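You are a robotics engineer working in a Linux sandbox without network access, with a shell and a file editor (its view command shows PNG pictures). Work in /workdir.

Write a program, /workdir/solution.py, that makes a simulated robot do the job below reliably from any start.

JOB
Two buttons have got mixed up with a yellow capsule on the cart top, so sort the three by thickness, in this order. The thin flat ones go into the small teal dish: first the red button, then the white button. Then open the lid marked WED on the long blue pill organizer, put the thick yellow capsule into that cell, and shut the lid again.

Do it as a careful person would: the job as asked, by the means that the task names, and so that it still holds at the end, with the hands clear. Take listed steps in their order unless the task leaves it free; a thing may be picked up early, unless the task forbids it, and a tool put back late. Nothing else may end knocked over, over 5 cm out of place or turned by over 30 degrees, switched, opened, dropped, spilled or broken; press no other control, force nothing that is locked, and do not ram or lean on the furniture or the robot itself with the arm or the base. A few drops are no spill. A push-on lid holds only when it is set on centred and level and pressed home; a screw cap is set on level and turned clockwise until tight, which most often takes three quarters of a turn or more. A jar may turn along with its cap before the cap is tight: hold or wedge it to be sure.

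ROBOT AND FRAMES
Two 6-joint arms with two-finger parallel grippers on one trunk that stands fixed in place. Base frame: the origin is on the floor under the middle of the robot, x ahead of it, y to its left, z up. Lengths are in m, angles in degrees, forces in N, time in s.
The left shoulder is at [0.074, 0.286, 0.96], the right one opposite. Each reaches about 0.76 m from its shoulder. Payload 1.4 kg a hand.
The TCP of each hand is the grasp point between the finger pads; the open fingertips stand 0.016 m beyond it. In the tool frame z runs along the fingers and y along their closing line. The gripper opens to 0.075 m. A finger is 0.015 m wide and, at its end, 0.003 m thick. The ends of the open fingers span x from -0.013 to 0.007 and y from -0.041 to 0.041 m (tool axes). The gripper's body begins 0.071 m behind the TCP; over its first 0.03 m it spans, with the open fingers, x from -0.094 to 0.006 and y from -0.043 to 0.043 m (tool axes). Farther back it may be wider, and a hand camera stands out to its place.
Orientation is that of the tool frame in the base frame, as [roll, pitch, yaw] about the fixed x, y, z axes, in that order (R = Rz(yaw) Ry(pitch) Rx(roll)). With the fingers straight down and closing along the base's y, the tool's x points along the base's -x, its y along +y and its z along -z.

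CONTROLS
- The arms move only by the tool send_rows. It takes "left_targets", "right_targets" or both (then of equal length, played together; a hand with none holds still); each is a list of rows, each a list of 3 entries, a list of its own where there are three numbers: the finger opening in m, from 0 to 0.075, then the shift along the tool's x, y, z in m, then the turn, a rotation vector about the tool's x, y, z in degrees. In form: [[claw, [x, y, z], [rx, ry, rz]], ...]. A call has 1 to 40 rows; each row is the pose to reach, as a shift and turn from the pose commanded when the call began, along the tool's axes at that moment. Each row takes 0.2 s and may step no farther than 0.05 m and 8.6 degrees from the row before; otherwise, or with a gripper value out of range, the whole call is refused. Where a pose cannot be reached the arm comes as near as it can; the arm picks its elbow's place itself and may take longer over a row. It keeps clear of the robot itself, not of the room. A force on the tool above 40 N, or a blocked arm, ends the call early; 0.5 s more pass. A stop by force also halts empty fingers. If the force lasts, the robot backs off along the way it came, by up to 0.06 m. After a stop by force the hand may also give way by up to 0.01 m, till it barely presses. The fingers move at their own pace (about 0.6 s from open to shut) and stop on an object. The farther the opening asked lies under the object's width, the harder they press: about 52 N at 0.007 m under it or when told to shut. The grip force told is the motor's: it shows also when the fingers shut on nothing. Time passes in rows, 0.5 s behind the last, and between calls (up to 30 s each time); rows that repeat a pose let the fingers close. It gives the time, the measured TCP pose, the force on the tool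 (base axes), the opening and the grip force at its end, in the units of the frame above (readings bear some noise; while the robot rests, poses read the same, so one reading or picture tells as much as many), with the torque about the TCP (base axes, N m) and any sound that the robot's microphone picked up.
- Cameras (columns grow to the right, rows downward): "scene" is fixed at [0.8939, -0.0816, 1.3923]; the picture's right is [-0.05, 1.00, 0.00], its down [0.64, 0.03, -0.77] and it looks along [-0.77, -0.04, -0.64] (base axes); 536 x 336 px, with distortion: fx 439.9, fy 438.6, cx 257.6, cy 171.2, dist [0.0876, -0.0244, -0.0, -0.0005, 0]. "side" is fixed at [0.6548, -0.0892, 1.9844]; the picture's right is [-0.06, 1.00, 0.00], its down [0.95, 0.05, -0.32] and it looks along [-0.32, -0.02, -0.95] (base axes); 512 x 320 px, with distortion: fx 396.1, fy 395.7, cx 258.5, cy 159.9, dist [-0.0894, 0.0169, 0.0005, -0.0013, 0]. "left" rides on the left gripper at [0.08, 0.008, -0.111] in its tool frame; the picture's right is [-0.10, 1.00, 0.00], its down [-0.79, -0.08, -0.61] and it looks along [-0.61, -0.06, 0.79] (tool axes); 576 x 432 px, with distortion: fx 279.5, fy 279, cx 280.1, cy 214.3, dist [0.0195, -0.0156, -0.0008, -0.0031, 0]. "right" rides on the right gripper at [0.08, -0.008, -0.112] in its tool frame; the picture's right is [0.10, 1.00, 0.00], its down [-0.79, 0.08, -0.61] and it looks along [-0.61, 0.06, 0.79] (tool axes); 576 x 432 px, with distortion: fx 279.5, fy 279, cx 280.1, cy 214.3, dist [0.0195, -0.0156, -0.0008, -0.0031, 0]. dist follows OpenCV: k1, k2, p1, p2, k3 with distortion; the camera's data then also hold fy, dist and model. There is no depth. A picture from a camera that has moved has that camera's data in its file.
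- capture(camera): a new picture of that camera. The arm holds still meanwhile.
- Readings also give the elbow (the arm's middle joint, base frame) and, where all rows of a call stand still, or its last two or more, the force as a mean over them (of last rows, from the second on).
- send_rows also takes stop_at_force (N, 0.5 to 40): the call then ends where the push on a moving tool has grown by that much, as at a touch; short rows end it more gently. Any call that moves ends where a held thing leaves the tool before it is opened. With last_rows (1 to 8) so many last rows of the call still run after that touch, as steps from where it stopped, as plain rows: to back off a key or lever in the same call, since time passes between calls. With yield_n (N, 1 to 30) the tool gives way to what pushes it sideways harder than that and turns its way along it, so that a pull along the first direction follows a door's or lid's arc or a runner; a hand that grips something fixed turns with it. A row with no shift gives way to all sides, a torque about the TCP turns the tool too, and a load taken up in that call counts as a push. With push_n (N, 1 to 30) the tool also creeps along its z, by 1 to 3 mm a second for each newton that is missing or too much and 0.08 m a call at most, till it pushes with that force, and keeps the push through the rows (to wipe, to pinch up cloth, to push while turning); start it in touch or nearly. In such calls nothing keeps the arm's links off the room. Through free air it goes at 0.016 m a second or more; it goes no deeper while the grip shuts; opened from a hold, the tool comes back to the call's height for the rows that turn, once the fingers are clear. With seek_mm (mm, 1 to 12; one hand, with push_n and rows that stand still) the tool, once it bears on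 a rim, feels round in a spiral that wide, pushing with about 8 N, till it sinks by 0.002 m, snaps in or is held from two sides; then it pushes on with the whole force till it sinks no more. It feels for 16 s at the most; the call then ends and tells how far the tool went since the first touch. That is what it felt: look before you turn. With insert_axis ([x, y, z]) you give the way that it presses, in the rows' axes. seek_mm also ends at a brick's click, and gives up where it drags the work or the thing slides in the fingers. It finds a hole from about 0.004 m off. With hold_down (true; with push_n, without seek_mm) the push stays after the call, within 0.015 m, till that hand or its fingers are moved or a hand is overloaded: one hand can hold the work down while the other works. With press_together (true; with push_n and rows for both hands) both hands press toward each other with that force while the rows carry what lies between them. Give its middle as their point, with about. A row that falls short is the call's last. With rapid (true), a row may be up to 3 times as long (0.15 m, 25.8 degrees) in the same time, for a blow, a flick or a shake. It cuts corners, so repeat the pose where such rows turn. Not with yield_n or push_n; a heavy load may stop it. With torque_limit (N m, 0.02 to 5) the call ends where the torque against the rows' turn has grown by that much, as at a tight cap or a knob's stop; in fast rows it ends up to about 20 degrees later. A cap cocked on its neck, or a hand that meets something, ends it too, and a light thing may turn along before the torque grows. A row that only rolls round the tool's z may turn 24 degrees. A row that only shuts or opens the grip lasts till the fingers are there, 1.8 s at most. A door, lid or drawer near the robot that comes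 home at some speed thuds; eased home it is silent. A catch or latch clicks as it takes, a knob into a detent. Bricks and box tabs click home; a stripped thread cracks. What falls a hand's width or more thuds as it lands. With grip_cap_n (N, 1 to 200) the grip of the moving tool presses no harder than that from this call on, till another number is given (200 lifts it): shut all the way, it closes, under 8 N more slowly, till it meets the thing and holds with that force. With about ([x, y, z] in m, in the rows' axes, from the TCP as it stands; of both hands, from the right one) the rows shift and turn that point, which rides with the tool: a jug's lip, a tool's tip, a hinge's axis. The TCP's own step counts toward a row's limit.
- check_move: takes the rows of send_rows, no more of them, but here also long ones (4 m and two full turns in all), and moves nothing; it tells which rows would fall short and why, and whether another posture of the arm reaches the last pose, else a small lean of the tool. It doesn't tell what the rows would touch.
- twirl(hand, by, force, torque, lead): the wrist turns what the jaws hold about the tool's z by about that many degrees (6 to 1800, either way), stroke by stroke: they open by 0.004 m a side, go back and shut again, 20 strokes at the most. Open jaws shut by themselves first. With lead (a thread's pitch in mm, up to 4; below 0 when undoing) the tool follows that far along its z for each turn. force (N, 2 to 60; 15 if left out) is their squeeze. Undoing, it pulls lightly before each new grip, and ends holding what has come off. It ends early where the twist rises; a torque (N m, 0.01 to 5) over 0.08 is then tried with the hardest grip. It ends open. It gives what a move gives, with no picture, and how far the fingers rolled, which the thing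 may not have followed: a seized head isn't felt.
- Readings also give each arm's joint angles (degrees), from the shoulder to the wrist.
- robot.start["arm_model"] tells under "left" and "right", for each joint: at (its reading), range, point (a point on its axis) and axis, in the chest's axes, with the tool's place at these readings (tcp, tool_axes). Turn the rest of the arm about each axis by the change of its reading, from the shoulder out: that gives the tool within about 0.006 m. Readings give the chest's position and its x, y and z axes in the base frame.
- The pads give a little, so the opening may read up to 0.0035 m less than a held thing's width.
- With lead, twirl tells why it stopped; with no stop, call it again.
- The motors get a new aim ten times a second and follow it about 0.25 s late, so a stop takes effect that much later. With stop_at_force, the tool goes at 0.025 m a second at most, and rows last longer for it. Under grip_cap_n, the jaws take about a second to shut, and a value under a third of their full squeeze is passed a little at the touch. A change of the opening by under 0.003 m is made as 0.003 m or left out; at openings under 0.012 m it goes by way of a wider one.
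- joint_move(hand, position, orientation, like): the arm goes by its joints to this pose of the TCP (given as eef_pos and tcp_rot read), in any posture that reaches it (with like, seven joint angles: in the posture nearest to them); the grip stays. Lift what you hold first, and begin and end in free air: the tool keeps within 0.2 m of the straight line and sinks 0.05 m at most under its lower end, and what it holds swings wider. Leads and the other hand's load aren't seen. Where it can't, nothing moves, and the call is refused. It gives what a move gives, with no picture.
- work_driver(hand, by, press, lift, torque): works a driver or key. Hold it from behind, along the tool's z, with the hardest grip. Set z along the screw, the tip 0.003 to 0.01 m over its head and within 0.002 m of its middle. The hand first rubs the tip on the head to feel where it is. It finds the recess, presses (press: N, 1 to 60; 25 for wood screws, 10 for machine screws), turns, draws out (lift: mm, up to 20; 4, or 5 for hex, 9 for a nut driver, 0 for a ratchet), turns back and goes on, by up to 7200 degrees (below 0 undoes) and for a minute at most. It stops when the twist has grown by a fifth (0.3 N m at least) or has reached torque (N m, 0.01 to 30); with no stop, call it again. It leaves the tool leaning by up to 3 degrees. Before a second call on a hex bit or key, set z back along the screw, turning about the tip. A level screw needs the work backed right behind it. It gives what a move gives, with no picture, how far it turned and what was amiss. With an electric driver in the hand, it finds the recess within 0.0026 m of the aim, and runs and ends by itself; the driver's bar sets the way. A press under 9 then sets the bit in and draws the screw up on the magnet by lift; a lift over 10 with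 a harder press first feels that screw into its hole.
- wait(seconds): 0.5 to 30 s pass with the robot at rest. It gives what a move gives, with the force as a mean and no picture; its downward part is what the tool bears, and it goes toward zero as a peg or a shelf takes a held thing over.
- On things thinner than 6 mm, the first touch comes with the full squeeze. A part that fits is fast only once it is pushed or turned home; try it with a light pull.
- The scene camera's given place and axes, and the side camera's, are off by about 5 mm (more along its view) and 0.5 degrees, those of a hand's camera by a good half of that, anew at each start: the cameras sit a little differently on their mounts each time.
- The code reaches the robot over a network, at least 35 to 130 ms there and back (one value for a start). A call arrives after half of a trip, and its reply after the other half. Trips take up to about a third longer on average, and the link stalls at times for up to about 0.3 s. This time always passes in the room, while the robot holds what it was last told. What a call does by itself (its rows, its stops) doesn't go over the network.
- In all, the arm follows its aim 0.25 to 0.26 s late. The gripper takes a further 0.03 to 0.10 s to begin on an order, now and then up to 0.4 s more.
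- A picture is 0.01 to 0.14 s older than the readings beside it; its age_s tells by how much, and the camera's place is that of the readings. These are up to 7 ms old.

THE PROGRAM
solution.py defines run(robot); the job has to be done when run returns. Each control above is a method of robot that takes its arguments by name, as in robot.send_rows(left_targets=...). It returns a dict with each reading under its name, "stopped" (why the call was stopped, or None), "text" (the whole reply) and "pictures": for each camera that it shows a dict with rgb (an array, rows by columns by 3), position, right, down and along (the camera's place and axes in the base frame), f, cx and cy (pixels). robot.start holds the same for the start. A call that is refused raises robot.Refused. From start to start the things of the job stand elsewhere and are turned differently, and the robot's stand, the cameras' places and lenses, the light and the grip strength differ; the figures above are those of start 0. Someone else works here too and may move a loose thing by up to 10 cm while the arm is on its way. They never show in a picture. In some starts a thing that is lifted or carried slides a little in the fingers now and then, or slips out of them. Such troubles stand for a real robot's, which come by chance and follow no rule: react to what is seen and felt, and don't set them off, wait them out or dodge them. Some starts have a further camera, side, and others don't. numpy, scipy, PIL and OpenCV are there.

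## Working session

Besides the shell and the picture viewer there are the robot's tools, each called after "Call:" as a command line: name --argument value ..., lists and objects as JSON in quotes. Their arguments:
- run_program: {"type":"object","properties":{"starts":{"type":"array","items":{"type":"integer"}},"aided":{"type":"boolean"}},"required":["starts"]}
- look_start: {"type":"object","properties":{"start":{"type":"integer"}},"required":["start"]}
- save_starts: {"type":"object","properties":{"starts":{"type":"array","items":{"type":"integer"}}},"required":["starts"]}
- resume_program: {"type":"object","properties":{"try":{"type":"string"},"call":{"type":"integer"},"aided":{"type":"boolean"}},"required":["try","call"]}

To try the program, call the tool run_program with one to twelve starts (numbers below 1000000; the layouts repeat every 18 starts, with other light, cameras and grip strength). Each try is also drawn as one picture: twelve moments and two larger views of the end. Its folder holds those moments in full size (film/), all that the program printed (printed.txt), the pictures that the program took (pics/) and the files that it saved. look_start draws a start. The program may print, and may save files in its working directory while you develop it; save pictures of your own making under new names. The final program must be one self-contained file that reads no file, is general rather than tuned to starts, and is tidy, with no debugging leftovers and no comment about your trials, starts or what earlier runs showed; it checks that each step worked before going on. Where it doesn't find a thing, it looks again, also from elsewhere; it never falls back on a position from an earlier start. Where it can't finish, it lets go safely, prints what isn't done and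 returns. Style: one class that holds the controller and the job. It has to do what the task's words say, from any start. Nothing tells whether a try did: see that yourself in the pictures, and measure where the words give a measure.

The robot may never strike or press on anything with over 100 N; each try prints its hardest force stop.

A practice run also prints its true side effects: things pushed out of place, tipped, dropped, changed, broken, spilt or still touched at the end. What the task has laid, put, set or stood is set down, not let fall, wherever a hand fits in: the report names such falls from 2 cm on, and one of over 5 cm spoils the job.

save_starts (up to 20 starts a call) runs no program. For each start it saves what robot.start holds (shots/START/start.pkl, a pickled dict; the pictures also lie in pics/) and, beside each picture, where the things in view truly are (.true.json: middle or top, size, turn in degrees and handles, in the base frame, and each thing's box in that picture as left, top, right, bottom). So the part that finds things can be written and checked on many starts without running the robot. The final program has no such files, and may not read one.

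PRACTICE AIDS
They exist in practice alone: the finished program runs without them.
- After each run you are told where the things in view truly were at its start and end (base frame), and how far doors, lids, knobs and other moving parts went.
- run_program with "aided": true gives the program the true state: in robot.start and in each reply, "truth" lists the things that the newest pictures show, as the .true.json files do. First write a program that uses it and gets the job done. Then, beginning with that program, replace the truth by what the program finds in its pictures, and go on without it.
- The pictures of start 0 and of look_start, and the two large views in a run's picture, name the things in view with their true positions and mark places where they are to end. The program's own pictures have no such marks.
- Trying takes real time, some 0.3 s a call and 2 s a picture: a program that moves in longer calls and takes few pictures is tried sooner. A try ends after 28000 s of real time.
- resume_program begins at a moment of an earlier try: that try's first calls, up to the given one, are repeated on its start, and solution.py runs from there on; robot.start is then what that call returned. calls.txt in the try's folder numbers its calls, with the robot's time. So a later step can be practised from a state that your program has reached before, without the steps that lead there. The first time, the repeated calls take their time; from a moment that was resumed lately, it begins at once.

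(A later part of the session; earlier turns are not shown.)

Call:
run_program --starts '[78,79,80,81,82,83,1009,20462,31337,454545,600001,987654]'

```text
start 78: the program ran to its end; ended at 420 s after 177 calls; force stops 0; side effects: none; picture: runs/057_start78/film.png
truly, at the start (base frame, m): coat button middle [0.419, 0.125, 0.802], turned 87.0 degrees; pill dish middle [0.422, -0.028, 0.81], turned -53.0 degrees; coat button middle [0.412, 0.085, 0.802], turned -154.0 degrees; morning pill organizer wednesday lid middle [0.465, 0.197, 0.826], turned to -0.0 degrees (shut 0.0, open 110.0); fish oil capsule middle [0.375, 0.273, 0.805], turned -150.0 degrees; morning pill organizer wednesday cell top [0.47, 0.197, 0.804], turned -90.0 degrees; microwave power dial middle [0.383, 0.42, 1.04], turned to 180.0 degrees (shut 0.0, open 180.0); microwave timer middle [0.383, 0.42, 0.93], turned to 0.0 degrees (shut 0.0, open 200.0); morning pill organizer sunday lid middle [0.465, 0.304, 0.826], turned to -0.0 degrees (shut 0.0, open 110.0); morning pill organizer monday lid middle [0.465, 0.268, 0.826], turned to -0.0 degrees (shut 0.0, open 110.0); morning pill organizer tuesday lid middle [0.465, 0.233, 0.826], turned to -0.0 degrees (shut 0.0, open 110.0); morning pill organizer thursday lid middle [0.465, 0.161, 0.826], turned to -0.0 degrees (shut 0.0, open 110.0); morning pill organizer middle [0.47, 0.197, 0.812], turned -90.0 degrees; morning pill organizer friday lid middle [0.465, 0.125, 0.826], turned to -0.0 degrees (shut 0.0, open 110.0); cart leaf bracket middle [0.339, 0.434, 0.733], turned to 0.0 degrees (shut 0.0, open 90.0); morning pill organizer saturday lid middle [0.465, 0.09, 0.826], turned to -0.0 degrees (shut 0.0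, open 110.0)
truly, at the end (base frame, m): coat button middle [0.438, -0.031, 0.807], turned 80.0 degrees; pill dish middle [0.424, -0.031, 0.81], turned -54.0 degrees; coat button middle [0.41, -0.032, 0.807], turned -152.0 degrees; morning pill organizer wednesday lid middle [0.471, 0.199, 0.826], turned to -0.0 degrees (shut 0.0, open 110.0); morning pill organizer wednesday cell top [0.476, 0.199, 0.804], turned -91.0 degrees; morning pill organizer monday lid middle [0.473, 0.27, 0.826], turned to -0.0 degrees (shut 0.0, open 110.0); morning pill organizer sunday lid middle [0.473, 0.306, 0.826], turned to -0.0 degrees (shut 0.0, open 110.0); morning pill organizer tuesday lid middle [0.472, 0.234, 0.826], turned to -0.0 degrees (shut 0.0, open 110.0); morning pill organizer thursday lid middle [0.47, 0.163, 0.826], turned to -0.0 degrees (shut 0.0, open 110.0); morning pill organizer middle [0.476, 0.199, 0.812], turned -91.0 degrees; morning pill organizer friday lid middle [0.469, 0.127, 0.826], turned to -0.0 degrees (shut 0.0, open 110.0); cart leaf bracket middle [0.339, 0.434, 0.733], turned to 0.0 degrees (shut 0.0, open 90.0); morning pill organizer saturday lid middle [0.468, 0.092, 0.826], turned to -0.0 degrees (shut 0.0, open 110.0); utensil carousel turntable middle [0.5, 0.568, 1.148], turned to 0.0 degrees (shut 0.0, open 360.0); microwave door middle [0.403, 0.676, 0.972], turned to 0.0 degrees (shut 0.0, open 100.0); microwave middle [0.591, 0.62, 0.967], turned -90.0 degrees
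truly, parts that move: morning pill organizer wednesday lid turns from 0 (shut) to 110 (open) degrees: -0 at the start, -0 to 103.1 on the way, -0 at the end; microwave power dial turns from 0 (shut) to 180 (open) degrees: 180 at the start, 180 to 180 on the way, 180 at the end; microwave timer turns from 0 (shut) to 200 (open) degrees: 0 at the start, 0 to 0 on the way, 0 at the end; morning pill organizer sunday lid turns from 0 (shut) to 110 (open) degrees: -0 at the start, -0 to -0 on the way, -0 at the end; morning pill organizer monday lid turns from 0 (shut) to 110 (open) degrees: -0 at the start, -0 to -0 on the way, -0 at the end; morning pill organizer tuesday lid turns from 0 (shut) to 110 (open) degrees: -0 at the start, -0 to -0 on the way, -0 at the end; morning pill organizer thursday lid turns from 0 (shut) to 110 (open) degrees: -0 at the start, -0 to -0 on the way, -0 at the end; morning pill organizer friday lid turns from 0 (shut) to 110 (open) degrees: -0 at the start, -0 to -0 on the way, -0 at the end

start 79: the program ran to its end; ended at 384 s after 159 calls; force stops 0; side effects: none; picture: runs/057_start79/film.png
truly, at the start (base frame, m): coat button middle [0.376, 0.009, 0.802], turned 1.0 degrees; pill dish middle [0.506, -0.164, 0.81], turned 165.0 degrees; coat button middle [0.393, -0.073, 0.802], turned -55.0 degrees; morning pill organizer wednesday lid middle [0.493, 0.07, 0.826], turned to -0.0 degrees (shut 0.0, open 110.0); fish oil capsule middle [0.386, 0.18, 0.805], turned 166.0 degrees; morning pill organizer wednesday cell top [0.498, 0.07, 0.804], turned -90.0 degrees; microwave timer middle [0.383, 0.37, 0.93], turned to 0.0 degrees (shut 0.0, open 200.0); morning pill organizer sunday lid middle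 [0.493, 0.177, 0.826], turned to -0.0 degrees (shut 0.0, open 110.0); morning pill organizer monday lid middle [0.493, 0.141, 0.826], turned to -0.0 degrees (shut 0.0, open 110.0); morning pill organizer tuesday lid middle [0.493, 0.106, 0.826], turned to -0.0 degrees (shut 0.0, open 110.0); morning pill organizer saturday lid middle [0.493, -0.037, 0.826], turned to -0.0 degrees (shut 0.0, open 110.0); morning pill organizer friday lid middle [0.493, -0.002, 0.826], turned to -0.0 degrees (shut 0.0, open 110.0); morning pill organizer thursday lid middle [0.493, 0.034, 0.826], turned to -0.0 degrees (shut 0.0, open 110.0); morning pill organizer middle [0.498, 0.07, 0.812], turned -90.0 degrees; cart leaf bracket middle [0.339, 0.384, 0.733], turned to 0.0 degrees (shut 0.0, open 90.0)
truly, at the end (base frame, m): coat button middle [0.493, -0.167, 0.807], turned 1.0 degrees; pill dish middle [0.507, -0.166, 0.81], turned 165.0 degrees; coat button middle [0.525, -0.167, 0.807], turned -55.0 degrees; morning pill organizer wednesday lid middle [0.497, 0.07, 0.826], turned to -0.0 degrees (shut 0.0, open 110.0); fish oil capsule middle [0.504, 0.067, 0.808], turned 81.0 degrees; morning pill organizer wednesday cell top [0.502, 0.07, 0.804], turned -91.0 degrees; cart leaf bracket middle [0.339, 0.384, 0.733], turned to 0.0 degrees (shut 0.0, open 90.0); morning pill organizer sunday lid middle [0.5, 0.177, 0.826], turned to -0.0 degrees (shut 0.0, open 110.0); morning pill organizer monday lid middle [0.499, 0.142, 0.826], turned to -0.0 degrees (shut 0.0, open 110.0); morning pill organizer tuesday lid middle [0.498, 0.106, 0.826], turned to -0.0 degrees (shut 0.0, open 110.0); morning pill organizer middle [0.502, 0.07, 0.812], turned -91.0 degrees; morning pill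 organizer saturday lid middle [0.495, -0.037, 0.826], turned to -0.0 degrees (shut 0.0, open 110.0); morning pill organizer thursday lid middle [0.496, 0.035, 0.826], turned to -0.0 degrees (shut 0.0, open 110.0); morning pill organizer friday lid middle [0.496, -0.001, 0.826], turned to -0.0 degrees (shut 0.0, open 110.0); microwave middle [0.591, 0.57, 0.967], turned -90.0 degrees; cart drop leaf middle [0.315, 0.35, 0.539], turned to -0.0 degrees (shut 0.0, open 90.0)
truly, parts that move: morning pill organizer wednesday lid turns from 0 (shut) to 110 (open) degrees: -0 at the start, -0 to 104.7 on the way, -0 at the end; microwave timer turns from 0 (shut) to 200 (open) degrees: 0 at the start, 0 to 0 on the way, 0 at the end; morning pill organizer sunday lid turns from 0 (shut) to 110 (open) degrees: -0 at the start, -0 to -0 on the way, -0 at the end; morning pill organizer monday lid turns from 0 (shut) to 110 (open) degrees: -0 at the start, -0 to -0 on the way, -0 at the end; morning pill organizer tuesday lid turns from 0 (shut) to 110 (open) degrees: -0 at the start, -0 to -0 on the way, -0 at the end; morning pill organizer saturday lid turns from 0 (shut) to 110 (open) degrees: -0 at the start, -0 to -0 on the way, -0 at the end; morning pill organizer friday lid turns from 0 (shut) to 110 (open) degrees: -0 at the start, -0 to -0 on the way, -0 at the end; morning pill organizer thursday lid turns from 0 (shut) to 110 (open) degrees: -0 at the start, -0 to -0 on the way, -0 at the end

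start 80: the program ran to its end; ended at 392 s after 169 calls; force stops 0; side effects: none; picture: runs/057_start80/film.png
truly, at the start (base frame, m): coat button middle [0.393, 0.104, 0.802], turned -163.0 degrees; pill dish middle [0.575, -0.138, 0.81], turned -54.0 degrees; coat button middle [0.385, 0.058, 0.802], turned -109.0 degrees; morning pill organizer wednesday lid middle [0.465, 0.113, 0.826], turned to -0.0 degrees (shut 0.0, open 110.0); fish oil capsule middle [0.389, 0.224, 0.805], turned -31.0 degrees; morning pill organizer wednesday cell top [0.47, 0.113, 0.804], turned -90.0 degrees; microwave power dial middle [0.383, 0.37, 1.04], turned to 180.0 degrees (shut 0.0, open 180.0); microwave timer middle [0.383, 0.37, 0.93], turned to 0.0 degrees (shut 0.0, open 200.0); morning pill organizer monday lid middle [0.465, 0.184, 0.826], turned to -0.0 degrees (shut 0.0, open 110.0); morning pill organizer tuesday lid middle [0.465, 0.149, 0.826], turned to -0.0 degrees (shut 0.0, open 110.0); morning pill organizer sunday lid middle [0.465, 0.22, 0.826], turned to -0.0 degrees (shut 0.0, open 110.0); morning pill organizer thursday lid middle [0.465, 0.077, 0.826], turned to -0.0 degrees (shut 0.0, open 110.0); morning pill organizer middle [0.47, 0.113, 0.812], turned -90.0 degrees; morning pill organizer saturday lid middle [0.465, 0.006, 0.826], turned to -0.0 degrees (shut 0.0, open 110.0); morning pill organizer friday lid middle [0.465, 0.041, 0.826], turned to -0.0 degrees (shut 0.0, open 110.0); cart leaf bracket middle [0.339, 0.384, 0.733], turned to 0.0 degrees (shut 0.0, open 90.0)
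truly, at the end (base frame, m): coat button middle [0.588, -0.131, 0.807], turned -163.0 degrees; pill dish middle [0.575, -0.136, 0.81], turned -54.0 degrees; coat button middle [0.561, -0.142, 0.807], turned -95.0 degrees; morning pill organizer wednesday lid middle [0.469, 0.115, 0.826], turned to -0.0 degrees (shut 0.0, open 110.0); fish oil capsule middle [0.476, 0.115, 0.809], turned -3.0 degrees; morning pill organizer wednesday cell top [0.474, 0.115, 0.804], turned -90.0 degrees; microwave timer middle [0.383, 0.37, 0.93], turned to 0.0 degrees (shut 0.0, open 200.0); microwave power dial middle [0.383, 0.37, 1.04], turned to 180.0 degrees (shut 0.0, open 180.0); morning pill organizer sunday lid middle [0.469, 0.222, 0.826], turned to -0.0 degrees (shut 0.0, open 110.0); morning pill organizer monday lid middle [0.469, 0.186, 0.826], turned to -0.0 degrees (shut 0.0, open 110.0); cart leaf bracket middle [0.339, 0.384, 0.733], turned to 0.0 degrees (shut 0.0, open 90.0); morning pill organizer tuesday lid middle [0.469, 0.151, 0.826], turned to -0.0 degrees (shut 0.0, open 110.0); morning pill organizer middle [0.474, 0.115, 0.812], turned -90.0 degrees; morning pill organizer thursday lid middle [0.469, 0.079, 0.826], turned to -0.0 degrees (shut 0.0, open 110.0); morning pill organizer friday lid middle [0.469, 0.044, 0.826], turned to -0.0 degrees (shut 0.0, open 110.0); morning pill organizer saturday lid middle [0.468, 0.008, 0.826], turned to -0.0 degrees (shut 0.0, open 110.0)
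truly, parts that move: morning pill organizer wednesday lid turns from 0 (shut) to 110 (open) degrees: -0 at the start, -0 to 105 on the way, -0 at the end; microwave power dial turns from 0 (shut) to 180 (open) degrees: 180 at the start, 180 to 180 on the way, 180 at the end; microwave timer turns from 0 (shut) to 200 (open) degrees: 0 at the start, 0 to 0 on the way, 0 at the end; morning pill organizer monday lid turns from 0 (shut) to 110 (open) degrees: -0 at the start, -0 to -0 on the way, -0 at the end; morning pill organizer tuesday lid turns from 0 (shut) to 110 (open) degrees: -0 at the start, -0 to -0 on the way, -0 at the end; morning pill organizer sunday lid turns from 0 (shut) to 110 (open) degrees: -0 at the start, -0 to -0 on the way, -0 at the end; morning pill organizer thursday lid turns from 0 (shut) to 110 (open) degrees: -0 at the start, -0 to -0 on the way, -0 at the end; morning pill organizer saturday lid turns from 0 (shut) to 110 (open) degrees: -0 at the start, -0 to -0 on the way, -0 at the end

start 81: the program ran to its end; ended at 388 s after 163 calls; force stops 0; side effects: none; picture: runs/057_start81/film.png
truly, at the start (base frame, m): coat button middle [0.369, 0.093, 0.802], turned -37.0 degrees; pill dish middle [0.458, -0.117, 0.81], turned 81.0 degrees; coat button middle [0.364, -0.086, 0.802], turned -10.0 degrees; morning pill organizer wednesday lid middle [0.421, 0.12, 0.826], turned to -0.0 degrees (shut 0.0, open 110.0); fish oil capsule middle [0.359, 0.178, 0.805], turned -10.0 degrees; morning pill organizer wednesday cell top [0.426, 0.12, 0.804], turned -90.0 degrees; microwave power dial middle [0.383, 0.42, 1.04], turned to 180.0 degrees (shut 0.0, open 180.0); microwave timer middle [0.383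, 0.42, 0.93], turned to 0.0 degrees (shut 0.0, open 200.0); morning pill organizer sunday lid middle [0.421, 0.227, 0.826], turned to -0.0 degrees (shut 0.0, open 110.0); morning pill organizer monday lid middle [0.421, 0.191, 0.826], turned to -0.0 degrees (shut 0.0, open 110.0); morning pill organizer tuesday lid middle [0.421, 0.156, 0.826], turned to -0.0 degrees (shut 0.0, open 110.0); morning pill organizer saturday lid middle [0.421, 0.013, 0.826], turned to -0.0 degrees (shut 0.0, open 110.0); morning pill organizer friday lid middle [0.421, 0.048, 0.826], turned to -0.0 degrees (shut 0.0, open 110.0); morning pill organizer middle [0.426, 0.12, 0.812], turned -90.0 degrees; morning pill organizer thursday lid middle [0.421, 0.084, 0.826], turned to -0.0 degrees (shut 0.0, open 110.0); cart leaf bracket middle [0.339, 0.434, 0.733], turned to 0.0 degrees (shut 0.0, open 90.0)
truly, at the end (base frame, m): coat button middle [0.477, -0.116, 0.807], turned -38.0 degrees; pill dish middle [0.458, -0.117, 0.81], turned 80.0 degrees; coat button middle [0.445, -0.121, 0.807], turned -12.0 degrees; morning pill organizer wednesday lid middle [0.425, 0.121, 0.826], turned to -0.0 degrees (shut 0.0, open 110.0); morning pill organizer wednesday cell top [0.43, 0.121, 0.804], turned -91.0 degrees; morning pill organizer sunday lid middle [0.426, 0.228, 0.826], turned to -0.0 degrees (shut 0.0, open 110.0); morning pill organizer monday lid middle [0.426, 0.192, 0.826], turned to -0.0 degrees (shut 0.0, open 110.0); morning pill organizer tuesday lid middle [0.425, 0.157, 0.826], turned to -0.0 degrees (shut 0.0, open 110.0); morning pill organizer middle [0.43, 0.121, 0.812], turned -91.0 degrees; morning pill organizer thursday lid middle [0.424, 0.085, 0.826], turned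 to -0.0 degrees (shut 0.0, open 110.0); cart leaf bracket middle [0.339, 0.434, 0.733], turned to 0.0 degrees (shut 0.0, open 90.0); morning pill organizer friday lid middle [0.424, 0.05, 0.826], turned to -0.0 degrees (shut 0.0, open 110.0); morning pill organizer saturday lid middle [0.423, 0.014, 0.826], turned to -0.0 degrees (shut 0.0, open 110.0); utensil carousel turntable middle [0.5, 0.568, 1.148], turned to 0.0 degrees (shut 0.0, open 360.0); microwave door middle [0.403, 0.676, 0.972], turned to 0.0 degrees (shut 0.0, open 100.0); microwave middle [0.591, 0.62, 0.967], turned -90.0 degrees
truly, parts that move: morning pill organizer wednesday lid turns from 0 (shut) to 110 (open) degrees: -0 at the start, -0 to 106.8 on the way, -0 at the end; microwave power dial turns from 0 (shut) to 180 (open) degrees: 180 at the start, 180 to 180 on the way, 180 at the end; microwave timer turns from 0 (shut) to 200 (open) degrees: 0 at the start, 0 to 0 on the way, 0 at the end; morning pill organizer sunday lid turns from 0 (shut) to 110 (open) degrees: -0 at the start, -0 to -0 on the way, -0 at the end; morning pill organizer monday lid turns from 0 (shut) to 110 (open) degrees: -0 at the start, -0 to -0 on the way, -0 at the end; morning pill organizer tuesday lid turns from 0 (shut) to 110 (open) degrees: -0 at the start, -0 to -0 on the way, -0 at the end; morning pill organizer saturday lid turns from 0 (shut) to 110 (open) degrees: -0 at the start, -0 to -0 on the way, -0 at the end; morning pill organizer friday lid turns from 0 (shut) to 110 (open) degrees: -0 at the start, -0 to -0 on the way, -0 at the end

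start 82: the program ran to its end; ended at 388 s after 161 calls; force stops 0; side effects: none; picture: runs/057_start82/film.png
truly, at the start (base frame, m): coat button middle [0.492, 0.002, 0.802], turned 95.0 degrees; pill dish middle [0.447, -0.148, 0.81], turned 38.0 degrees; coat button middle [0.367, -0.038, 0.802], turned -37.0 degrees; morning pill organizer wednesday lid middle [0.435, 0.07, 0.826], turned to -0.0 degrees (shut 0.0, open 110.0); fish oil capsule middle [0.384, 0.165, 0.805], turned 162.0 degrees; morning pill organizer wednesday cell top [0.44, 0.07, 0.804], turned -90.0 degrees; morning pill organizer saturday lid middle [0.435, -0.037, 0.826], turned to -0.0 degrees (shut 0.0, open 110.0); morning pill organizer friday lid middle [0.435, -0.002, 0.826], turned to -0.0 degrees (shut 0.0, open 110.0); morning pill organizer tuesday lid middle [0.435, 0.106, 0.826], turned to -0.0 degrees (shut 0.0, open 110.0); morning pill organizer monday lid middle [0.435, 0.141, 0.826], turned to -0.0 degrees (shut 0.0, open 110.0); morning pill organizer thursday lid middle [0.435, 0.034, 0.826], turned to -0.0 degrees (shut 0.0, open 110.0); morning pill organizer sunday lid middle [0.435, 0.177, 0.826], turned to -0.0 degrees (shut 0.0, open 110.0); morning pill organizer middle [0.44, 0.07, 0.812], turned -90.0 degrees; microwave timer middle [0.383, 0.37, 0.93], turned to 0.0 degrees (shut 0.0, open 200.0); cart leaf bracket middle [0.339, 0.384, 0.733], turned to 0.0 degrees (shut 0.0, open 90.0)
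truly, at the end (base frame, m): coat button middle [0.462, -0.148, 0.807], turned 96.0 degrees; pill dish middle [0.447, -0.148, 0.81], turned 38.0 degrees; coat button middle [0.431, -0.148, 0.807], turned -38.0 degrees; morning pill organizer wednesday lid middle [0.439, 0.07, 0.826], turned to -0.0 degrees (shut 0.0, open 110.0); fish oil capsule middle [0.441, 0.073, 0.809], turned 175.0 degrees; morning pill organizer wednesday cell top [0.444, 0.07, 0.804], turned -91.0 degrees; morning pill organizer sunday lid middle [0.441, 0.177, 0.826], turned to -0.0 degrees (shut 0.0, open 110.0); cart leaf bracket middle [0.339, 0.384, 0.733], turned to 0.0 degrees (shut 0.0, open 90.0); morning pill organizer monday lid middle [0.44, 0.142, 0.826], turned to -0.0 degrees (shut 0.0, open 110.0); morning pill organizer tuesday lid middle [0.44, 0.106, 0.826], turned to -0.0 degrees (shut 0.0, open 110.0); morning pill organizer middle [0.444, 0.07, 0.812], turned -91.0 degrees; morning pill organizer thursday lid middle [0.438, 0.034, 0.826], turned to -0.0 degrees (shut 0.0, open 110.0); morning pill organizer saturday lid middle [0.437, -0.037, 0.826], turned to -0.0 degrees (shut 0.0, open 110.0); morning pill organizer friday lid middle [0.437, -0.001, 0.826], turned to -0.0 degrees (shut 0.0, open 110.0); microwave middle [0.591, 0.57, 0.967], turned -90.0 degrees; cart drop leaf middle [0.315, 0.35, 0.539], turned to -0.0 degrees (shut 0.0, open 90.0)
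truly, parts that move: morning pill organizer wednesday lid turns from 0 (shut) to 110 (open) degrees: -0 at the start, -0 to 104.9 on the way, -0 at the end; morning pill organizer saturday lid turns from 0 (shut) to 110 (open) degrees: -0 at the start, -0 to -0 on the way, -0 at the end; morning pill organizer friday lid turns from 0 (shut) to 110 (open) degrees: -0 at the start, -0 to -0 on the way, -0 at the end; morning pill organizer tuesday lid turns from 0 (shut) to 110 (open) degrees: -0 at the start, -0 to -0 on the way, -0 at the end; morning pill organizer monday lid turns from 0 (shut) to 110 (open) degrees: -0 at the start, -0 to -0 on the way, -0 at the end; morning pill organizer thursday lid turns from 0 (shut) to 110 (open) degrees: -0 at the start, -0 to 0.1 on the way, -0 at the end; morning pill organizer sunday lid turns from 0 (shut) to 110 (open) degrees: -0 at the start, -0 to -0 on the way, -0 at the end; microwave timer turns from 0 (shut) to 200 (open) degrees: 0 at the start, 0 to 0 on the way, 0 at the end

start 83: the program ran to its end; ended at 409 s after 169 calls; force stops 0; side effects: none; picture: runs/057_start83/film.png
truly, at the start (base frame, m): coat button middle [0.39, 0.104, 0.802], turned 83.0 degrees; pill dish middle [0.405, -0.16, 0.81], turned -120.0 degrees; coat button middle [0.387, -0.053, 0.802], turned -30.0 degrees; morning pill organizer wednesday lid middle [0.442, 0.07, 0.826], turned to -0.0 degrees (shut 0.0, open 110.0); fish oil capsule middle [0.354, 0.134, 0.805], turned 91.0 degrees; morning pill organizer wednesday cell top [0.447, 0.07, 0.804], turned -90.0 degrees; microwave timer middle [0.383, 0.37, 0.93], turned to 0.0 degrees (shut 0.0, open 200.0); morning pill organizer sunday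 lid middle [0.442, 0.177, 0.826], turned to -0.0 degrees (shut 0.0, open 110.0); morning pill organizer monday lid middle [0.442, 0.141, 0.826], turned to -0.0 degrees (shut 0.0, open 110.0); morning pill organizer tuesday lid middle [0.442, 0.106, 0.826], turned to -0.0 degrees (shut 0.0, open 110.0); morning pill organizer thursday lid middle [0.442, 0.034, 0.826], turned to -0.0 degrees (shut 0.0, open 110.0); morning pill organizer middle [0.447, 0.07, 0.812], turned -90.0 degrees; morning pill organizer saturday lid middle [0.442, -0.037, 0.826], turned to -0.0 degrees (shut 0.0, open 110.0); morning pill organizer friday lid middle [0.442, -0.002, 0.826], turned to -0.0 degrees (shut 0.0, open 110.0); cart leaf bracket middle [0.339, 0.384, 0.733], turned to 0.0 degrees (shut 0.0, open 90.0); utensil carousel turntable middle [0.5, 0.518, 1.148], turned to 0.0 degrees (shut 0.0, open 360.0)
truly, at the end (base frame, m): coat button middle [0.428, -0.158, 0.807], turned 83.0 degrees; pill dish middle [0.405, -0.16, 0.81], turned -120.0 degrees; coat button middle [0.388, -0.162, 0.807], turned -28.0 degrees; morning pill organizer wednesday lid middle [0.449, 0.07, 0.826], turned to -0.0 degrees (shut 0.0, open 110.0); morning pill organizer wednesday cell top [0.454, 0.07, 0.804], turned -93.0 degrees; morning pill organizer sunday lid middle [0.454, 0.177, 0.826], turned to -0.0 degrees (shut 0.0, open 110.0); cart leaf bracket middle [0.339, 0.384, 0.733], turned to 0.0 degrees (shut 0.0, open 90.0); morning pill organizer monday lid middle [0.452, 0.141, 0.826], turned to -0.0 degrees (shut 0.0, open 110.0); morning pill organizer tuesday lid middle [0.451, 0.106, 0.826], turned to -0.0 degrees (shut 0.0, open 110.0); morning pill organizer middle [0.454,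 0.07, 0.812], turned -93.0 degrees; morning pill organizer saturday lid middle [0.444, -0.037, 0.826], turned to -0.0 degrees (shut 0.0, open 110.0); morning pill organizer thursday lid middle [0.447, 0.034, 0.826], turned to -0.0 degrees (shut 0.0, open 110.0); morning pill organizer friday lid middle [0.446, -0.001, 0.826], turned to -0.0 degrees (shut 0.0, open 110.0); microwave door middle [0.403, 0.626, 0.972], turned to 0.0 degrees (shut 0.0, open 100.0); utensil carousel turntable middle [0.5, 0.518, 1.148], turned to 0.0 degrees (shut 0.0, open 360.0); microwave middle [0.591, 0.57, 0.967], turned -90.0 degrees
truly, parts that move: morning pill organizer wednesday lid turns from 0 (shut) to 110 (open) degrees: -0 at the start, -0 to 106 on the way, -0 at the end; microwave timer turns from 0 (shut) to 200 (open) degrees: 0 at the start, 0 to 0 on the way, 0 at the end; morning pill organizer sunday lid turns from 0 (shut) to 110 (open) degrees: -0 at the start, -0 to -0 on the way, -0 at the end; morning pill organizer monday lid turns from 0 (shut) to 110 (open) degrees: -0 at the start, -0 to -0 on the way, -0 at the end; morning pill organizer tuesday lid turns from 0 (shut) to 110 (open) degrees: -0 at the start, -0 to -0 on the way, -0 at the end; morning pill organizer thursday lid turns from 0 (shut) to 110 (open) degrees: -0 at the start, -0 to -0 on the way, -0 at the end; morning pill organizer saturday lid turns from 0 (shut) to 110 (open) degrees: -0 at the start, -0 to -0 on the way, -0 at the end; morning pill organizer friday lid turns from 0 (shut) to 110 (open) degrees: -0 at the start, -0 to -0 on the way, -0 at the end

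start 1009: the program ran to its end; ended at 387 s after 163 calls; force stops 0; side effects: none; picture: runs/057_start1009/film.png
truly, at the start (base frame, m): coat button middle [0.393, 0.035, 0.802], turned 26.0 degrees; pill dish middle [0.548, -0.111, 0.81], turned 45.0 degrees; coat button middle [0.356, -0.113, 0.802], turned -94.0 degrees; morning pill organizer wednesday lid middle [0.465, 0.106, 0.826], turned to -0.0 degrees (shut 0.0, open 110.0); fish oil capsule middle [0.385, 0.109, 0.805], turned -159.0 degrees; morning pill organizer wednesday cell top [0.47, 0.106, 0.804], turned -90.0 degrees; microwave timer middle [0.383, 0.37, 0.93], turned to 0.0 degrees (shut 0.0, open 200.0); morning pill organizer monday lid middle [0.465, 0.177, 0.826], turned to -0.0 degrees (shut 0.0, open 110.0); morning pill organizer tuesday lid middle [0.465, 0.142, 0.826], turned to -0.0 degrees (shut 0.0, open 110.0); morning pill organizer sunday lid middle [0.465, 0.213, 0.826], turned to -0.0 degrees (shut 0.0, open 110.0); morning pill organizer thursday lid middle [0.465, 0.07, 0.826], turned to -0.0 degrees (shut 0.0, open 110.0); morning pill organizer middle [0.47, 0.106, 0.812], turned -90.0 degrees; morning pill organizer saturday lid middle [0.465, -0.001, 0.826], turned to -0.0 degrees (shut 0.0, open 110.0); morning pill organizer friday lid middle [0.465, 0.034, 0.826], turned to -0.0 degrees (shut 0.0, open 110.0); cart leaf bracket middle [0.339, 0.384, 0.733], turned to 0.0 degrees (shut 0.0, open 90.0); utensil carousel turntable middle [0.5, 0.518, 1.148], turned to 0.0 degrees (shut 0.0, open 360.0)
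truly, at the end (base frame, m): coat button middle [0.568, -0.111, 0.807], turned 27.0 degrees; pill dish middle [0.549, -0.111, 0.81], turned 45.0 degrees; coat button middle [0.537, -0.112, 0.807], turned -95.0 degrees; morning pill organizer wednesday lid middle [0.472, 0.107, 0.826], turned to -0.0 degrees (shut 0.0, open 110.0); morning pill organizer wednesday cell top [0.477, 0.107, 0.804], turned -92.0 degrees; microwave timer middle [0.383, 0.37, 0.93], turned to 0.0 degrees (shut 0.0, open 200.0); microwave power dial middle [0.383, 0.37, 1.04], turned to 180.0 degrees (shut 0.0, open 180.0); morning pill organizer sunday lid middle [0.476, 0.214, 0.826], turned to -0.0 degrees (shut 0.0, open 110.0); morning pill organizer monday lid middle [0.475, 0.178, 0.826], turned to -0.0 degrees (shut 0.0, open 110.0); cart leaf bracket middle [0.339, 0.384, 0.733], turned to 0.0 degrees (shut 0.0, open 90.0); morning pill organizer tuesday lid middle [0.474, 0.143, 0.826], turned to -0.0 degrees (shut 0.0, open 110.0); morning pill organizer middle [0.477, 0.107, 0.812], turned -92.0 degrees; morning pill organizer thursday lid middle [0.471, 0.071, 0.826], turned to -0.0 degrees (shut 0.0, open 110.0); morning pill organizer friday lid middle [0.47, 0.036, 0.826], turned to -0.0 degrees (shut 0.0, open 110.0); morning pill organizer saturday lid middle [0.469, 0.0, 0.826], turned to -0.0 degrees (shut 0.0, open 110.0); microwave door middle [0.403, 0.626, 0.972], turned to 0.0 degrees (shut 0.0, open 100.0)
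truly, parts that move: morning pill organizer wednesday lid turns from 0 (shut) to 110 (open) degrees: -0 at the start, -0 to 108.2 on the way, -0 at the end; microwave timer turns from 0 (shut) to 200 (open) degrees: 0 at the start, 0 to 0 on the way, 0 at the end; morning pill organizer monday lid turns from 0 (shut) to 110 (open) degrees: -0 at the start, -0 to -0 on the way, -0 at the end; morning pill organizer tuesday lid turns from 0 (shut) to 110 (open) degrees: -0 at the start, -0 to -0 on the way, -0 at the end; morning pill organizer sunday lid turns from 0 (shut) to 110 (open) degrees: -0 at the start, -0 to -0 on the way, -0 at the end; morning pill organizer thursday lid turns from 0 (shut) to 110 (open) degrees: -0 at the start, -0 to -0 on the way, -0 at the end; morning pill organizer saturday lid turns from 0 (shut) to 110 (open) degrees: -0 at the start, -0 to -0 on the way, -0 at the end; morning pill organizer friday lid turns from 0 (shut) to 110 (open) degrees: -0 at the start, -0 to -0 on the way, -0 at the end

start 20462: the program ran to its end; ended at 466 s after 200 calls; force stops 0; side effects: none; picture: runs/057_start20462/film.png
truly, at the start (base frame, m): coat button middle [0.37, -0.097, 0.802], turned -134.0 degrees; pill dish middle [0.47, -0.213, 0.81], turned 0.0 degrees; coat button middle [0.382, -0.186, 0.802], turned 93.0 degrees; morning pill organizer wednesday lid middle [0.465, -0.023, 0.826], turned to -0.0 degrees (shut 0.0, open 110.0); fish oil capsule middle [0.38, -0.044, 0.805], turned -148.0 degrees; morning pill organizer wednesday cell top [0.47, -0.023, 0.804], turned -90.0 degrees; microwave power dial middle [0.383, 0.32, 1.04], turned to 180.0 degrees (shut 0.0, open 180.0); morning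 pill organizer saturday lid middle [0.465, -0.13, 0.826], turned to -0.0 degrees (shut 0.0, open 110.0); microwave timer middle [0.383, 0.32, 0.93], turned to 0.0 degrees (shut 0.0, open 200.0); morning pill organizer sunday lid middle [0.465, 0.084, 0.826], turned to -0.0 degrees (shut 0.0, open 110.0); morning pill organizer friday lid middle [0.465, -0.095, 0.826], turned to -0.0 degrees (shut 0.0, open 110.0); morning pill organizer monday lid middle [0.465, 0.048, 0.826], turned to -0.0 degrees (shut 0.0, open 110.0); morning pill organizer tuesday lid middle [0.465, 0.013, 0.826], turned to -0.0 degrees (shut 0.0, open 110.0); morning pill organizer thursday lid middle [0.465, -0.059, 0.826], turned to -0.0 degrees (shut 0.0, open 110.0); morning pill organizer middle [0.47, -0.023, 0.812], turned -90.0 degrees; cart leaf bracket middle [0.339, 0.334, 0.733], turned to 0.0 degrees (shut 0.0, open 90.0)
truly, at the end (base frame, m): coat button middle [0.453, -0.214, 0.807], turned -135.0 degrees; pill dish middle [0.47, -0.213, 0.81], turned 0.0 degrees; coat button middle [0.485, -0.214, 0.807], turned 94.0 degrees; morning pill organizer wednesday lid middle [0.471, -0.024, 0.826], turned to -0.0 degrees (shut 0.0, open 110.0); fish oil capsule middle [0.474, -0.023, 0.809], turned -158.0 degrees; morning pill organizer wednesday cell top [0.476, -0.024, 0.804], turned -92.0 degrees; microwave timer middle [0.383, 0.32, 0.93], turned to 0.0 degrees (shut 0.0, open 200.0); microwave power dial middle [0.383, 0.32, 1.04], turned to 180.0 degrees (shut 0.0, open 180.0); cart leaf bracket middle [0.339, 0.334, 0.733], turned to 0.0 degrees (shut 0.0, open 90.0); morning pill organizer saturday lid middle [0.467, -0.131, 0.826], turned to -0.0 degrees (shut 0.0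, open 110.0); morning pill organizer friday lid middle [0.468, -0.095, 0.826], turned to -0.0 degrees (shut 0.0, open 110.0); morning pill organizer sunday lid middle [0.474, 0.083, 0.826], turned to -0.0 degrees (shut 0.0, open 110.0); morning pill organizer thursday lid middle [0.469, -0.059, 0.826], turned to -0.0 degrees (shut 0.0, open 110.0); microwave door middle [0.403, 0.576, 0.972], turned to 0.0 degrees (shut 0.0, open 100.0); morning pill organizer monday lid middle [0.473, 0.048, 0.826], turned to -0.0 degrees (shut 0.0, open 110.0); morning pill organizer middle [0.476, -0.024, 0.812], turned -92.0 degrees
truly, parts that move: morning pill organizer wednesday lid turns from 0 (shut) to 110 (open) degrees: -0 at the start, -0 to 109.5 on the way, -0 at the end; microwave power dial turns from 0 (shut) to 180 (open) degrees: 180 at the start, 180 to 180 on the way, 180 at the end; morning pill organizer saturday lid turns from 0 (shut) to 110 (open) degrees: -0 at the start, -0 to -0 on the way, -0 at the end; microwave timer turns from 0 (shut) to 200 (open) degrees: 0 at the start, 0 to 0 on the way, 0 at the end; morning pill organizer sunday lid turns from 0 (shut) to 110 (open) degrees: -0 at the start, -0 to -0 on the way, -0 at the end; morning pill organizer friday lid turns from 0 (shut) to 110 (open) degrees: -0 at the start, -0 to -0 on the way, -0 at the end; morning pill organizer monday lid turns from 0 (shut) to 110 (open) degrees: -0 at the start, -0 to -0 on the way, -0 at the end; morning pill organizer tuesday lid turns from 0 (shut) to 110 (open) degrees: -0 at the start, -0 to -0 on the way, -0 at the end

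start 31337: the program ran to its end; ended at 398 s after 163 calls; force stops 0; side effects: none; picture: runs/057_start31337/film.png
truly, at the start (base frame, m): coat button middle [0.39, 0.004, 0.802], turned 67.0 degrees; pill dish middle [0.568, -0.217, 0.81], turned 80.0 degrees; coat button middle [0.372, -0.065, 0.802], turned 68.0 degrees; morning pill organizer wednesday lid middle [0.444, 0.02, 0.826], turned to -0.0 degrees (shut 0.0, open 110.0); fish oil capsule middle [0.394, 0.097, 0.805], turned 33.0 degrees; morning pill organizer wednesday cell top [0.449, 0.02, 0.804], turned -90.0 degrees; microwave power dial middle [0.383, 0.32, 1.04], turned to 180.0 degrees (shut 0.0, open 180.0); microwave timer middle [0.383, 0.32, 0.93], turned to 0.0 degrees (shut 0.0, open 200.0); morning pill organizer sunday lid middle [0.444, 0.127, 0.826], turned to -0.0 degrees (shut 0.0, open 110.0); morning pill organizer monday lid middle [0.444, 0.091, 0.826], turned to -0.0 degrees (shut 0.0, open 110.0); morning pill organizer tuesday lid middle [0.444, 0.056, 0.826], turned to -0.0 degrees (shut 0.0, open 110.0); morning pill organizer saturday lid middle [0.444, -0.087, 0.826], turned to -0.0 degrees (shut 0.0, open 110.0); morning pill organizer friday lid middle [0.444, -0.052, 0.826], turned to -0.0 degrees (shut 0.0, open 110.0); morning pill organizer middle [0.449, 0.02, 0.812], turned -90.0 degrees; morning pill organizer thursday lid middle [0.444, -0.016, 0.826], turned to -0.0 degrees (shut 0.0, open 110.0); cart leaf bracket middle [0.339, 0.334, 0.733], turned to 0.0 degrees (shut 0.0, open 90.0)
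truly, at the end (base frame, m): coat button middle [0.587, -0.216, 0.807], turned 67.0 degrees; pill dish middle [0.569, -0.216, 0.81], turned 81.0 degrees; coat button middle [0.553, -0.217, 0.807], turned 68.0 degrees; morning pill organizer wednesday lid middle [0.45, 0.02, 0.826], turned to -0.0 degrees (shut 0.0, open 110.0); morning pill organizer wednesday cell top [0.455, 0.02, 0.804], turned -92.0 degrees; cart leaf bracket middle [0.339, 0.334, 0.733], turned to 0.0 degrees (shut 0.0, open 90.0); morning pill organizer sunday lid middle [0.454, 0.127, 0.826], turned to -0.0 degrees (shut 0.0, open 110.0); morning pill organizer monday lid middle [0.452, 0.091, 0.826], turned to -0.0 degrees (shut 0.0, open 110.0); morning pill organizer saturday lid middle [0.446, -0.087, 0.826], turned to -0.0 degrees (shut 0.0, open 110.0); morning pill organizer tuesday lid middle [0.451, 0.056, 0.826], turned to -0.0 degrees (shut 0.0, open 110.0); microwave door middle [0.403, 0.576, 0.972], turned to 0.0 degrees (shut 0.0, open 100.0); morning pill organizer friday lid middle [0.448, -0.052, 0.826], turned to -0.0 degrees (shut 0.0, open 110.0); utensil carousel turntable middle [0.5, 0.468, 1.148], turned to 0.0 degrees (shut 0.0, open 360.0); morning pill organizer thursday lid middle [0.449, -0.016, 0.826], turned to -0.0 degrees (shut 0.0, open 110.0); morning pill organizer middle [0.455, 0.02, 0.812], turned -92.0 degrees; microwave middle [0.591, 0.52, 0.967], turned -90.0 degrees
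truly, parts that move: morning pill organizer wednesday lid turns from 0 (shut) to 110 (open) degrees: -0 at the start, -0 to 105.1 on the way, -0 at the end; microwave power dial turns from 0 (shut) to 180 (open) degrees: 180 at the start, 180 to 180 on the way, 180 at the end; microwave timer turns from 0 (shut) to 200 (open) degrees: 0 at the start, 0 to 0 on the way, 0 at the end; morning pill organizer sunday lid turns from 0 (shut) to 110 (open) degrees: -0 at the start, -0 to -0 on the way, -0 at the end; morning pill organizer monday lid turns from 0 (shut) to 110 (open) degrees: -0 at the start, -0 to -0 on the way, -0 at the end; morning pill organizer tuesday lid turns from 0 (shut) to 110 (open) degrees: -0 at the start, -0 to -0 on the way, -0 at the end; morning pill organizer saturday lid turns from 0 (shut) to 110 (open) degrees: -0 at the start, -0 to -0 on the way, -0 at the end; morning pill organizer friday lid turns from 0 (shut) to 110 (open) degrees: -0 at the start, -0 to -0 on the way, -0 at the end

start 454545: the program ran to its end; ended at 360 s after 155 calls; force stops 0; side effects: none; picture: runs/057_start454545/film.png
truly, at the start (base frame, m): coat button middle [0.369, 0.093, 0.802], turned -37.0 degrees; pill dish middle [0.458, -0.117, 0.81], turned 81.0 degrees; coat button middle [0.364, -0.086, 0.802], turned -10.0 degrees; morning pill organizer wednesday lid middle [0.421, 0.12, 0.826], turned to -0.0 degrees (shut 0.0, open 110.0); fish oil capsule middle [0.359, 0.178, 0.805], turned -10.0 degrees; morning pill organizer wednesday cell top [0.426, 0.12, 0.804], turned -90.0 degrees; morning pill organizer monday lid middle [0.421, 0.191, 0.826], turned to -0.0 degrees (shut 0.0, open 110.0); morning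 pill organizer tuesday lid middle [0.421, 0.156, 0.826], turned to -0.0 degrees (shut 0.0, open 110.0); morning pill organizer sunday lid middle [0.421, 0.227, 0.826], turned to -0.0 degrees (shut 0.0, open 110.0); morning pill organizer thursday lid middle [0.421, 0.084, 0.826], turned to -0.0 degrees (shut 0.0, open 110.0); microwave power dial middle [0.383, 0.42, 1.04], turned to 180.0 degrees (shut 0.0, open 180.0); morning pill organizer middle [0.426, 0.12, 0.812], turned -90.0 degrees; morning pill organizer saturday lid middle [0.421, 0.013, 0.826], turned to -0.0 degrees (shut 0.0, open 110.0); microwave timer middle [0.383, 0.42, 0.93], turned to 0.0 degrees (shut 0.0, open 200.0); morning pill organizer friday lid middle [0.421, 0.048, 0.826], turned to -0.0 degrees (shut 0.0, open 110.0); cart leaf bracket middle [0.339, 0.434, 0.733], turned to 0.0 degrees (shut 0.0, open 90.0)
truly, at the end (base frame, m): coat button middle [0.477, -0.116, 0.807], turned -38.0 degrees; pill dish middle [0.458, -0.117, 0.81], turned 81.0 degrees; coat button middle [0.444, -0.117, 0.807], turned -10.0 degrees; morning pill organizer wednesday lid middle [0.427, 0.121, 0.826], turned to -0.0 degrees (shut 0.0, open 110.0); morning pill organizer wednesday cell top [0.432, 0.12, 0.804], turned -92.0 degrees; microwave timer middle [0.383, 0.42, 0.93], turned to 0.0 degrees (shut 0.0, open 200.0); microwave power dial middle [0.383, 0.42, 1.04], turned to 180.0 degrees (shut 0.0, open 180.0); morning pill organizer sunday lid middle [0.43, 0.228, 0.826], turned to -0.0 degrees (shut 0.0, open 110.0); morning pill organizer monday lid middle [0.429, 0.192, 0.826], turned to -0.0 degrees (shut 0.0, open 110.0); morning pill organizer tuesday lid middle [0.428, 0.156, 0.826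], turned to -0.0 degrees (shut 0.0, open 110.0); morning pill organizer middle [0.432, 0.121, 0.812], turned -92.0 degrees; cart leaf bracket middle [0.339, 0.434, 0.733], turned to 0.0 degrees (shut 0.0, open 90.0); morning pill organizer thursday lid middle [0.426, 0.085, 0.826], turned to -0.0 degrees (shut 0.0, open 110.0); morning pill organizer friday lid middle [0.425, 0.049, 0.826], turned to -0.0 degrees (shut 0.0, open 110.0); morning pill organizer saturday lid middle [0.424, 0.014, 0.826], turned to -0.0 degrees (shut 0.0, open 110.0); microwave door middle [0.403, 0.676, 0.972], turned to 0.0 degrees (shut 0.0, open 100.0)
truly, parts that move: morning pill organizer wednesday lid turns from 0 (shut) to 110 (open) degrees: -0 at the start, -0 to 106.7 on the way, -0 at the end; morning pill organizer monday lid turns from 0 (shut) to 110 (open) degrees: -0 at the start, -0 to -0 on the way, -0 at the end; morning pill organizer tuesday lid turns from 0 (shut) to 110 (open) degrees: -0 at the start, -0 to -0 on the way, -0 at the end; morning pill organizer sunday lid turns from 0 (shut) to 110 (open) degrees: -0 at the start, -0 to -0 on the way, -0 at the end; morning pill organizer thursday lid turns from 0 (shut) to 110 (open) degrees: -0 at the start, -0 to -0 on the way, -0 at the end; microwave power dial turns from 0 (shut) to 180 (open) degrees: 180 at the start, 180 to 180 on the way, 180 at the end; morning pill organizer saturday lid turns from 0 (shut) to 110 (open) degrees: -0 at the start, -0 to -0 on the way, -0 at the end; microwave timer turns from 0 (shut) to 200 (open) degrees: 0 at the start, 0 to 0 on the way, 0 at the end

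start 600001: the program ran to its end; ended at 424 s after 177 calls; force stops 1, the hardest at 40 N; side effects: none; picture: runs/057_start600001/film.png
truly, at the start (base frame, m): coat button middle [0.376, 0.009, 0.802], turned 1.0 degrees; pill dish middle [0.506, -0.164, 0.81], turned 165.0 degrees; coat button middle [0.393, -0.073, 0.802], turned -55.0 degrees; morning pill organizer wednesday lid middle [0.493, 0.07, 0.826], turned to -0.0 degrees (shut 0.0, open 110.0); fish oil capsule middle [0.386, 0.18, 0.805], turned 166.0 degrees; morning pill organizer wednesday cell top [0.498, 0.07, 0.804], turned -90.0 degrees; microwave power dial middle [0.383, 0.37, 1.04], turned to 180.0 degrees (shut 0.0, open 180.0); microwave timer middle [0.383, 0.37, 0.93], turned to 0.0 degrees (shut 0.0, open 200.0); morning pill organizer sunday lid middle [0.493, 0.177, 0.826], turned to -0.0 degrees (shut 0.0, open 110.0); morning pill organizer monday lid middle [0.493, 0.141, 0.826], turned to -0.0 degrees (shut 0.0, open 110.0); morning pill organizer tuesday lid middle [0.493, 0.106, 0.826], turned to -0.0 degrees (shut 0.0, open 110.0); morning pill organizer middle [0.498, 0.07, 0.812], turned -90.0 degrees; morning pill organizer thursday lid middle [0.493, 0.034, 0.826], turned to -0.0 degrees (shut 0.0, open 110.0); morning pill organizer saturday lid middle [0.493, -0.037, 0.826], turned to -0.0 degrees (shut 0.0, open 110.0); morning pill organizer friday lid middle [0.493, -0.002, 0.826], turned to -0.0 degrees (shut 0.0, open 110.0); cart leaf bracket middle [0.339, 0.384, 0.733], turned to 0.0 degrees (shut 0.0, open 90.0)
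truly, at the end (base frame, m): coat button middle [0.494, -0.164, 0.807], turned 1.0 degrees; pill dish middle [0.509, -0.162, 0.81], turned 165.0 degrees; coat button middle [0.526, -0.163, 0.807], turned -55.0 degrees; morning pill organizer wednesday lid middle [0.507, 0.069, 0.826], turned to -0.0 degrees (shut 0.0, open 110.0); morning pill organizer wednesday cell top [0.512, 0.068, 0.804], turned -95.0 degrees; microwave timer middle [0.383, 0.37, 0.93], turned to 0.0 degrees (shut 0.0, open 200.0); microwave power dial middle [0.383, 0.37, 1.04], turned to 180.0 degrees (shut 0.0, open 180.0); cart leaf bracket middle [0.339, 0.384, 0.733], turned to 0.0 degrees (shut 0.0, open 90.0); morning pill organizer sunday lid middle [0.515, 0.175, 0.826], turned to -0.0 degrees (shut 0.0, open 110.0); morning pill organizer monday lid middle [0.512, 0.14, 0.826], turned to -0.0 degrees (shut 0.0, open 110.0); morning pill organizer tuesday lid middle [0.51, 0.104, 0.826], turned to -0.0 degrees (shut 0.0, open 110.0); morning pill organizer middle [0.512, 0.068, 0.812], turned -95.0 degrees; morning pill organizer saturday lid middle [0.498, -0.038, 0.826], turned to -0.0 degrees (shut 0.0, open 110.0); microwave door middle [0.403, 0.626, 0.972], turned to 0.0 degrees (shut 0.0, open 100.0); morning pill organizer thursday lid middle [0.504, 0.033, 0.826], turned to -0.0 degrees (shut 0.0, open 110.0); utensil carousel turntable middle [0.5, 0.518, 1.148], turned to 0.0 degrees (shut 0.0, open 360.0)
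truly, parts that move: morning pill organizer wednesday lid turns from 0 (shut) to 110 (open) degrees: -0 at the start, -0 to 103.5 on the way, -0 at the end; microwave power dial turns from 0 (shut) to 180 (open) degrees: 180 at the start, 180 to 180 on the way, 180 at the end; microwave timer turns from 0 (shut) to 200 (open) degrees: 0 at the start, 0 to 0 on the way, 0 at the end; morning pill organizer sunday lid turns from 0 (shut) to 110 (open) degrees: -0 at the start, -0 to -0 on the way, -0 at the end; morning pill organizer monday lid turns from 0 (shut) to 110 (open) degrees: -0 at the start, -0 to -0 on the way, -0 at the end; morning pill organizer tuesday lid turns from 0 (shut) to 110 (open) degrees: -0 at the start, -0 to -0 on the way, -0 at the end; morning pill organizer thursday lid turns from 0 (shut) to 110 (open) degrees: -0 at the start, -0 to 17.6 on the way, -0 at the end; morning pill organizer saturday lid turns from 0 (shut) to 110 (open) degrees: -0 at the start, -0 to -0 on the way, -0 at the end

start 987654: the program ran to its end; ended at 397 s after 170 calls; force stops 0; side effects: none; picture: runs/057_start987654/film.png
truly, at the start (base frame, m): coat button middle [0.422, 0.063, 0.802], turned 50.0 degrees; pill dish middle [0.53, -0.143, 0.81], turned -47.0 degrees; coat button middle [0.406, -0.043, 0.802], turned 170.0 degrees; morning pill organizer wednesday lid middle [0.473, 0.07, 0.826], turned to -0.0 degrees (shut 0.0, open 110.0); fish oil capsule middle [0.409, 0.145, 0.805], turned -62.0 degrees; morning pill organizer wednesday cell top [0.478, 0.07, 0.804], turned -90.0 degrees; morning pill organizer saturday lid middle [0.473, -0.037, 0.826], turned to -0.0 degrees (shut 0.0, open 110.0);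 morning pill organizer tuesday lid middle [0.473, 0.106, 0.826], turned to -0.0 degrees (shut 0.0, open 110.0); morning pill organizer friday lid middle [0.473, -0.002, 0.826], turned to -0.0 degrees (shut 0.0, open 110.0); morning pill organizer monday lid middle [0.473, 0.141, 0.826], turned to -0.0 degrees (shut 0.0, open 110.0); morning pill organizer sunday lid middle [0.473, 0.177, 0.826], turned to -0.0 degrees (shut 0.0, open 110.0); morning pill organizer thursday lid middle [0.473, 0.034, 0.826], turned to -0.0 degrees (shut 0.0, open 110.0); morning pill organizer middle [0.478, 0.07, 0.812], turned -90.0 degrees; microwave power dial middle [0.433, 0.37, 1.04], turned to 180.0 degrees (shut 0.0, open 180.0); microwave timer middle [0.433, 0.37, 0.93], turned to 0.0 degrees (shut 0.0, open 200.0); cart leaf bracket middle [0.389, 0.384, 0.733], turned to 0.0 degrees (shut 0.0, open 90.0)
truly, at the end (base frame, m): coat button middle [0.551, -0.141, 0.807], turned 46.0 degrees; pill dish middle [0.53, -0.143, 0.81], turned -48.0 degrees; coat button middle [0.516, -0.144, 0.807], turned 170.0 degrees; morning pill organizer wednesday lid middle [0.479, 0.071, 0.826], turned to -0.0 degrees (shut 0.0, open 110.0); morning pill organizer wednesday cell top [0.483, 0.071, 0.804], turned -92.0 degrees; microwave timer middle [0.433, 0.37, 0.93], turned to 0.0 degrees (shut 0.0, open 200.0); microwave power dial middle [0.433, 0.37, 1.04], turned to 180.0 degrees (shut 0.0, open 180.0); morning pill organizer sunday lid middle [0.481, 0.178, 0.826], turned to -0.0 degrees (shut 0.0, open 110.0); cart leaf bracket middle [0.389, 0.384, 0.733], turned to 0.0 degrees (shut 0.0, open 90.0); morning pill organizer monday lid middle [0.48, 0.142, 0.826], turned to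 -0.0 degrees (shut 0.0, open 110.0); morning pill organizer tuesday lid middle [0.479, 0.107, 0.826], turned to -0.0 degrees (shut 0.0, open 110.0); morning pill organizer middle [0.484, 0.071, 0.812], turned -92.0 degrees; morning pill organizer thursday lid middle [0.478, 0.035, 0.826], turned to -0.0 degrees (shut 0.0, open 110.0); morning pill organizer saturday lid middle [0.476, -0.036, 0.826], turned to -0.0 degrees (shut 0.0, open 110.0); morning pill organizer friday lid middle [0.477, 0.0, 0.826], turned to -0.0 degrees (shut 0.0, open 110.0); microwave door middle [0.453, 0.626, 0.972], turned to 0.0 degrees (shut 0.0, open 100.0)
truly, parts that move: morning pill organizer wednesday lid turns from 0 (shut) to 110 (open) degrees: -0 at the start, -0 to 108 on the way, -0 at the end; morning pill organizer saturday lid turns from 0 (shut) to 110 (open) degrees: -0 at the start, -0 to -0 on the way, -0 at the end; morning pill organizer tuesday lid turns from 0 (shut) to 110 (open) degrees: -0 at the start, -0 to -0 on the way, -0 at the end; morning pill organizer friday lid turns from 0 (shut) to 110 (open) degrees: -0 at the start, -0 to -0 on the way, -0 at the end; morning pill organizer monday lid turns from 0 (shut) to 110 (open) degrees: -0 at the start, -0 to -0 on the way, -0 at the end; morning pill organizer sunday lid turns from 0 (shut) to 110 (open) degrees: -0 at the start, -0 to -0 on the way, -0 at the end; morning pill organizer thursday lid turns from 0 (shut) to 110 (open) degrees: -0 at the start, -0 to -0 on the way, -0 at the end; microwave power dial turns from 0 (shut) to 180 (open) degrees: 180 at the start, 180 to 180 on the way, 180 at the end
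```

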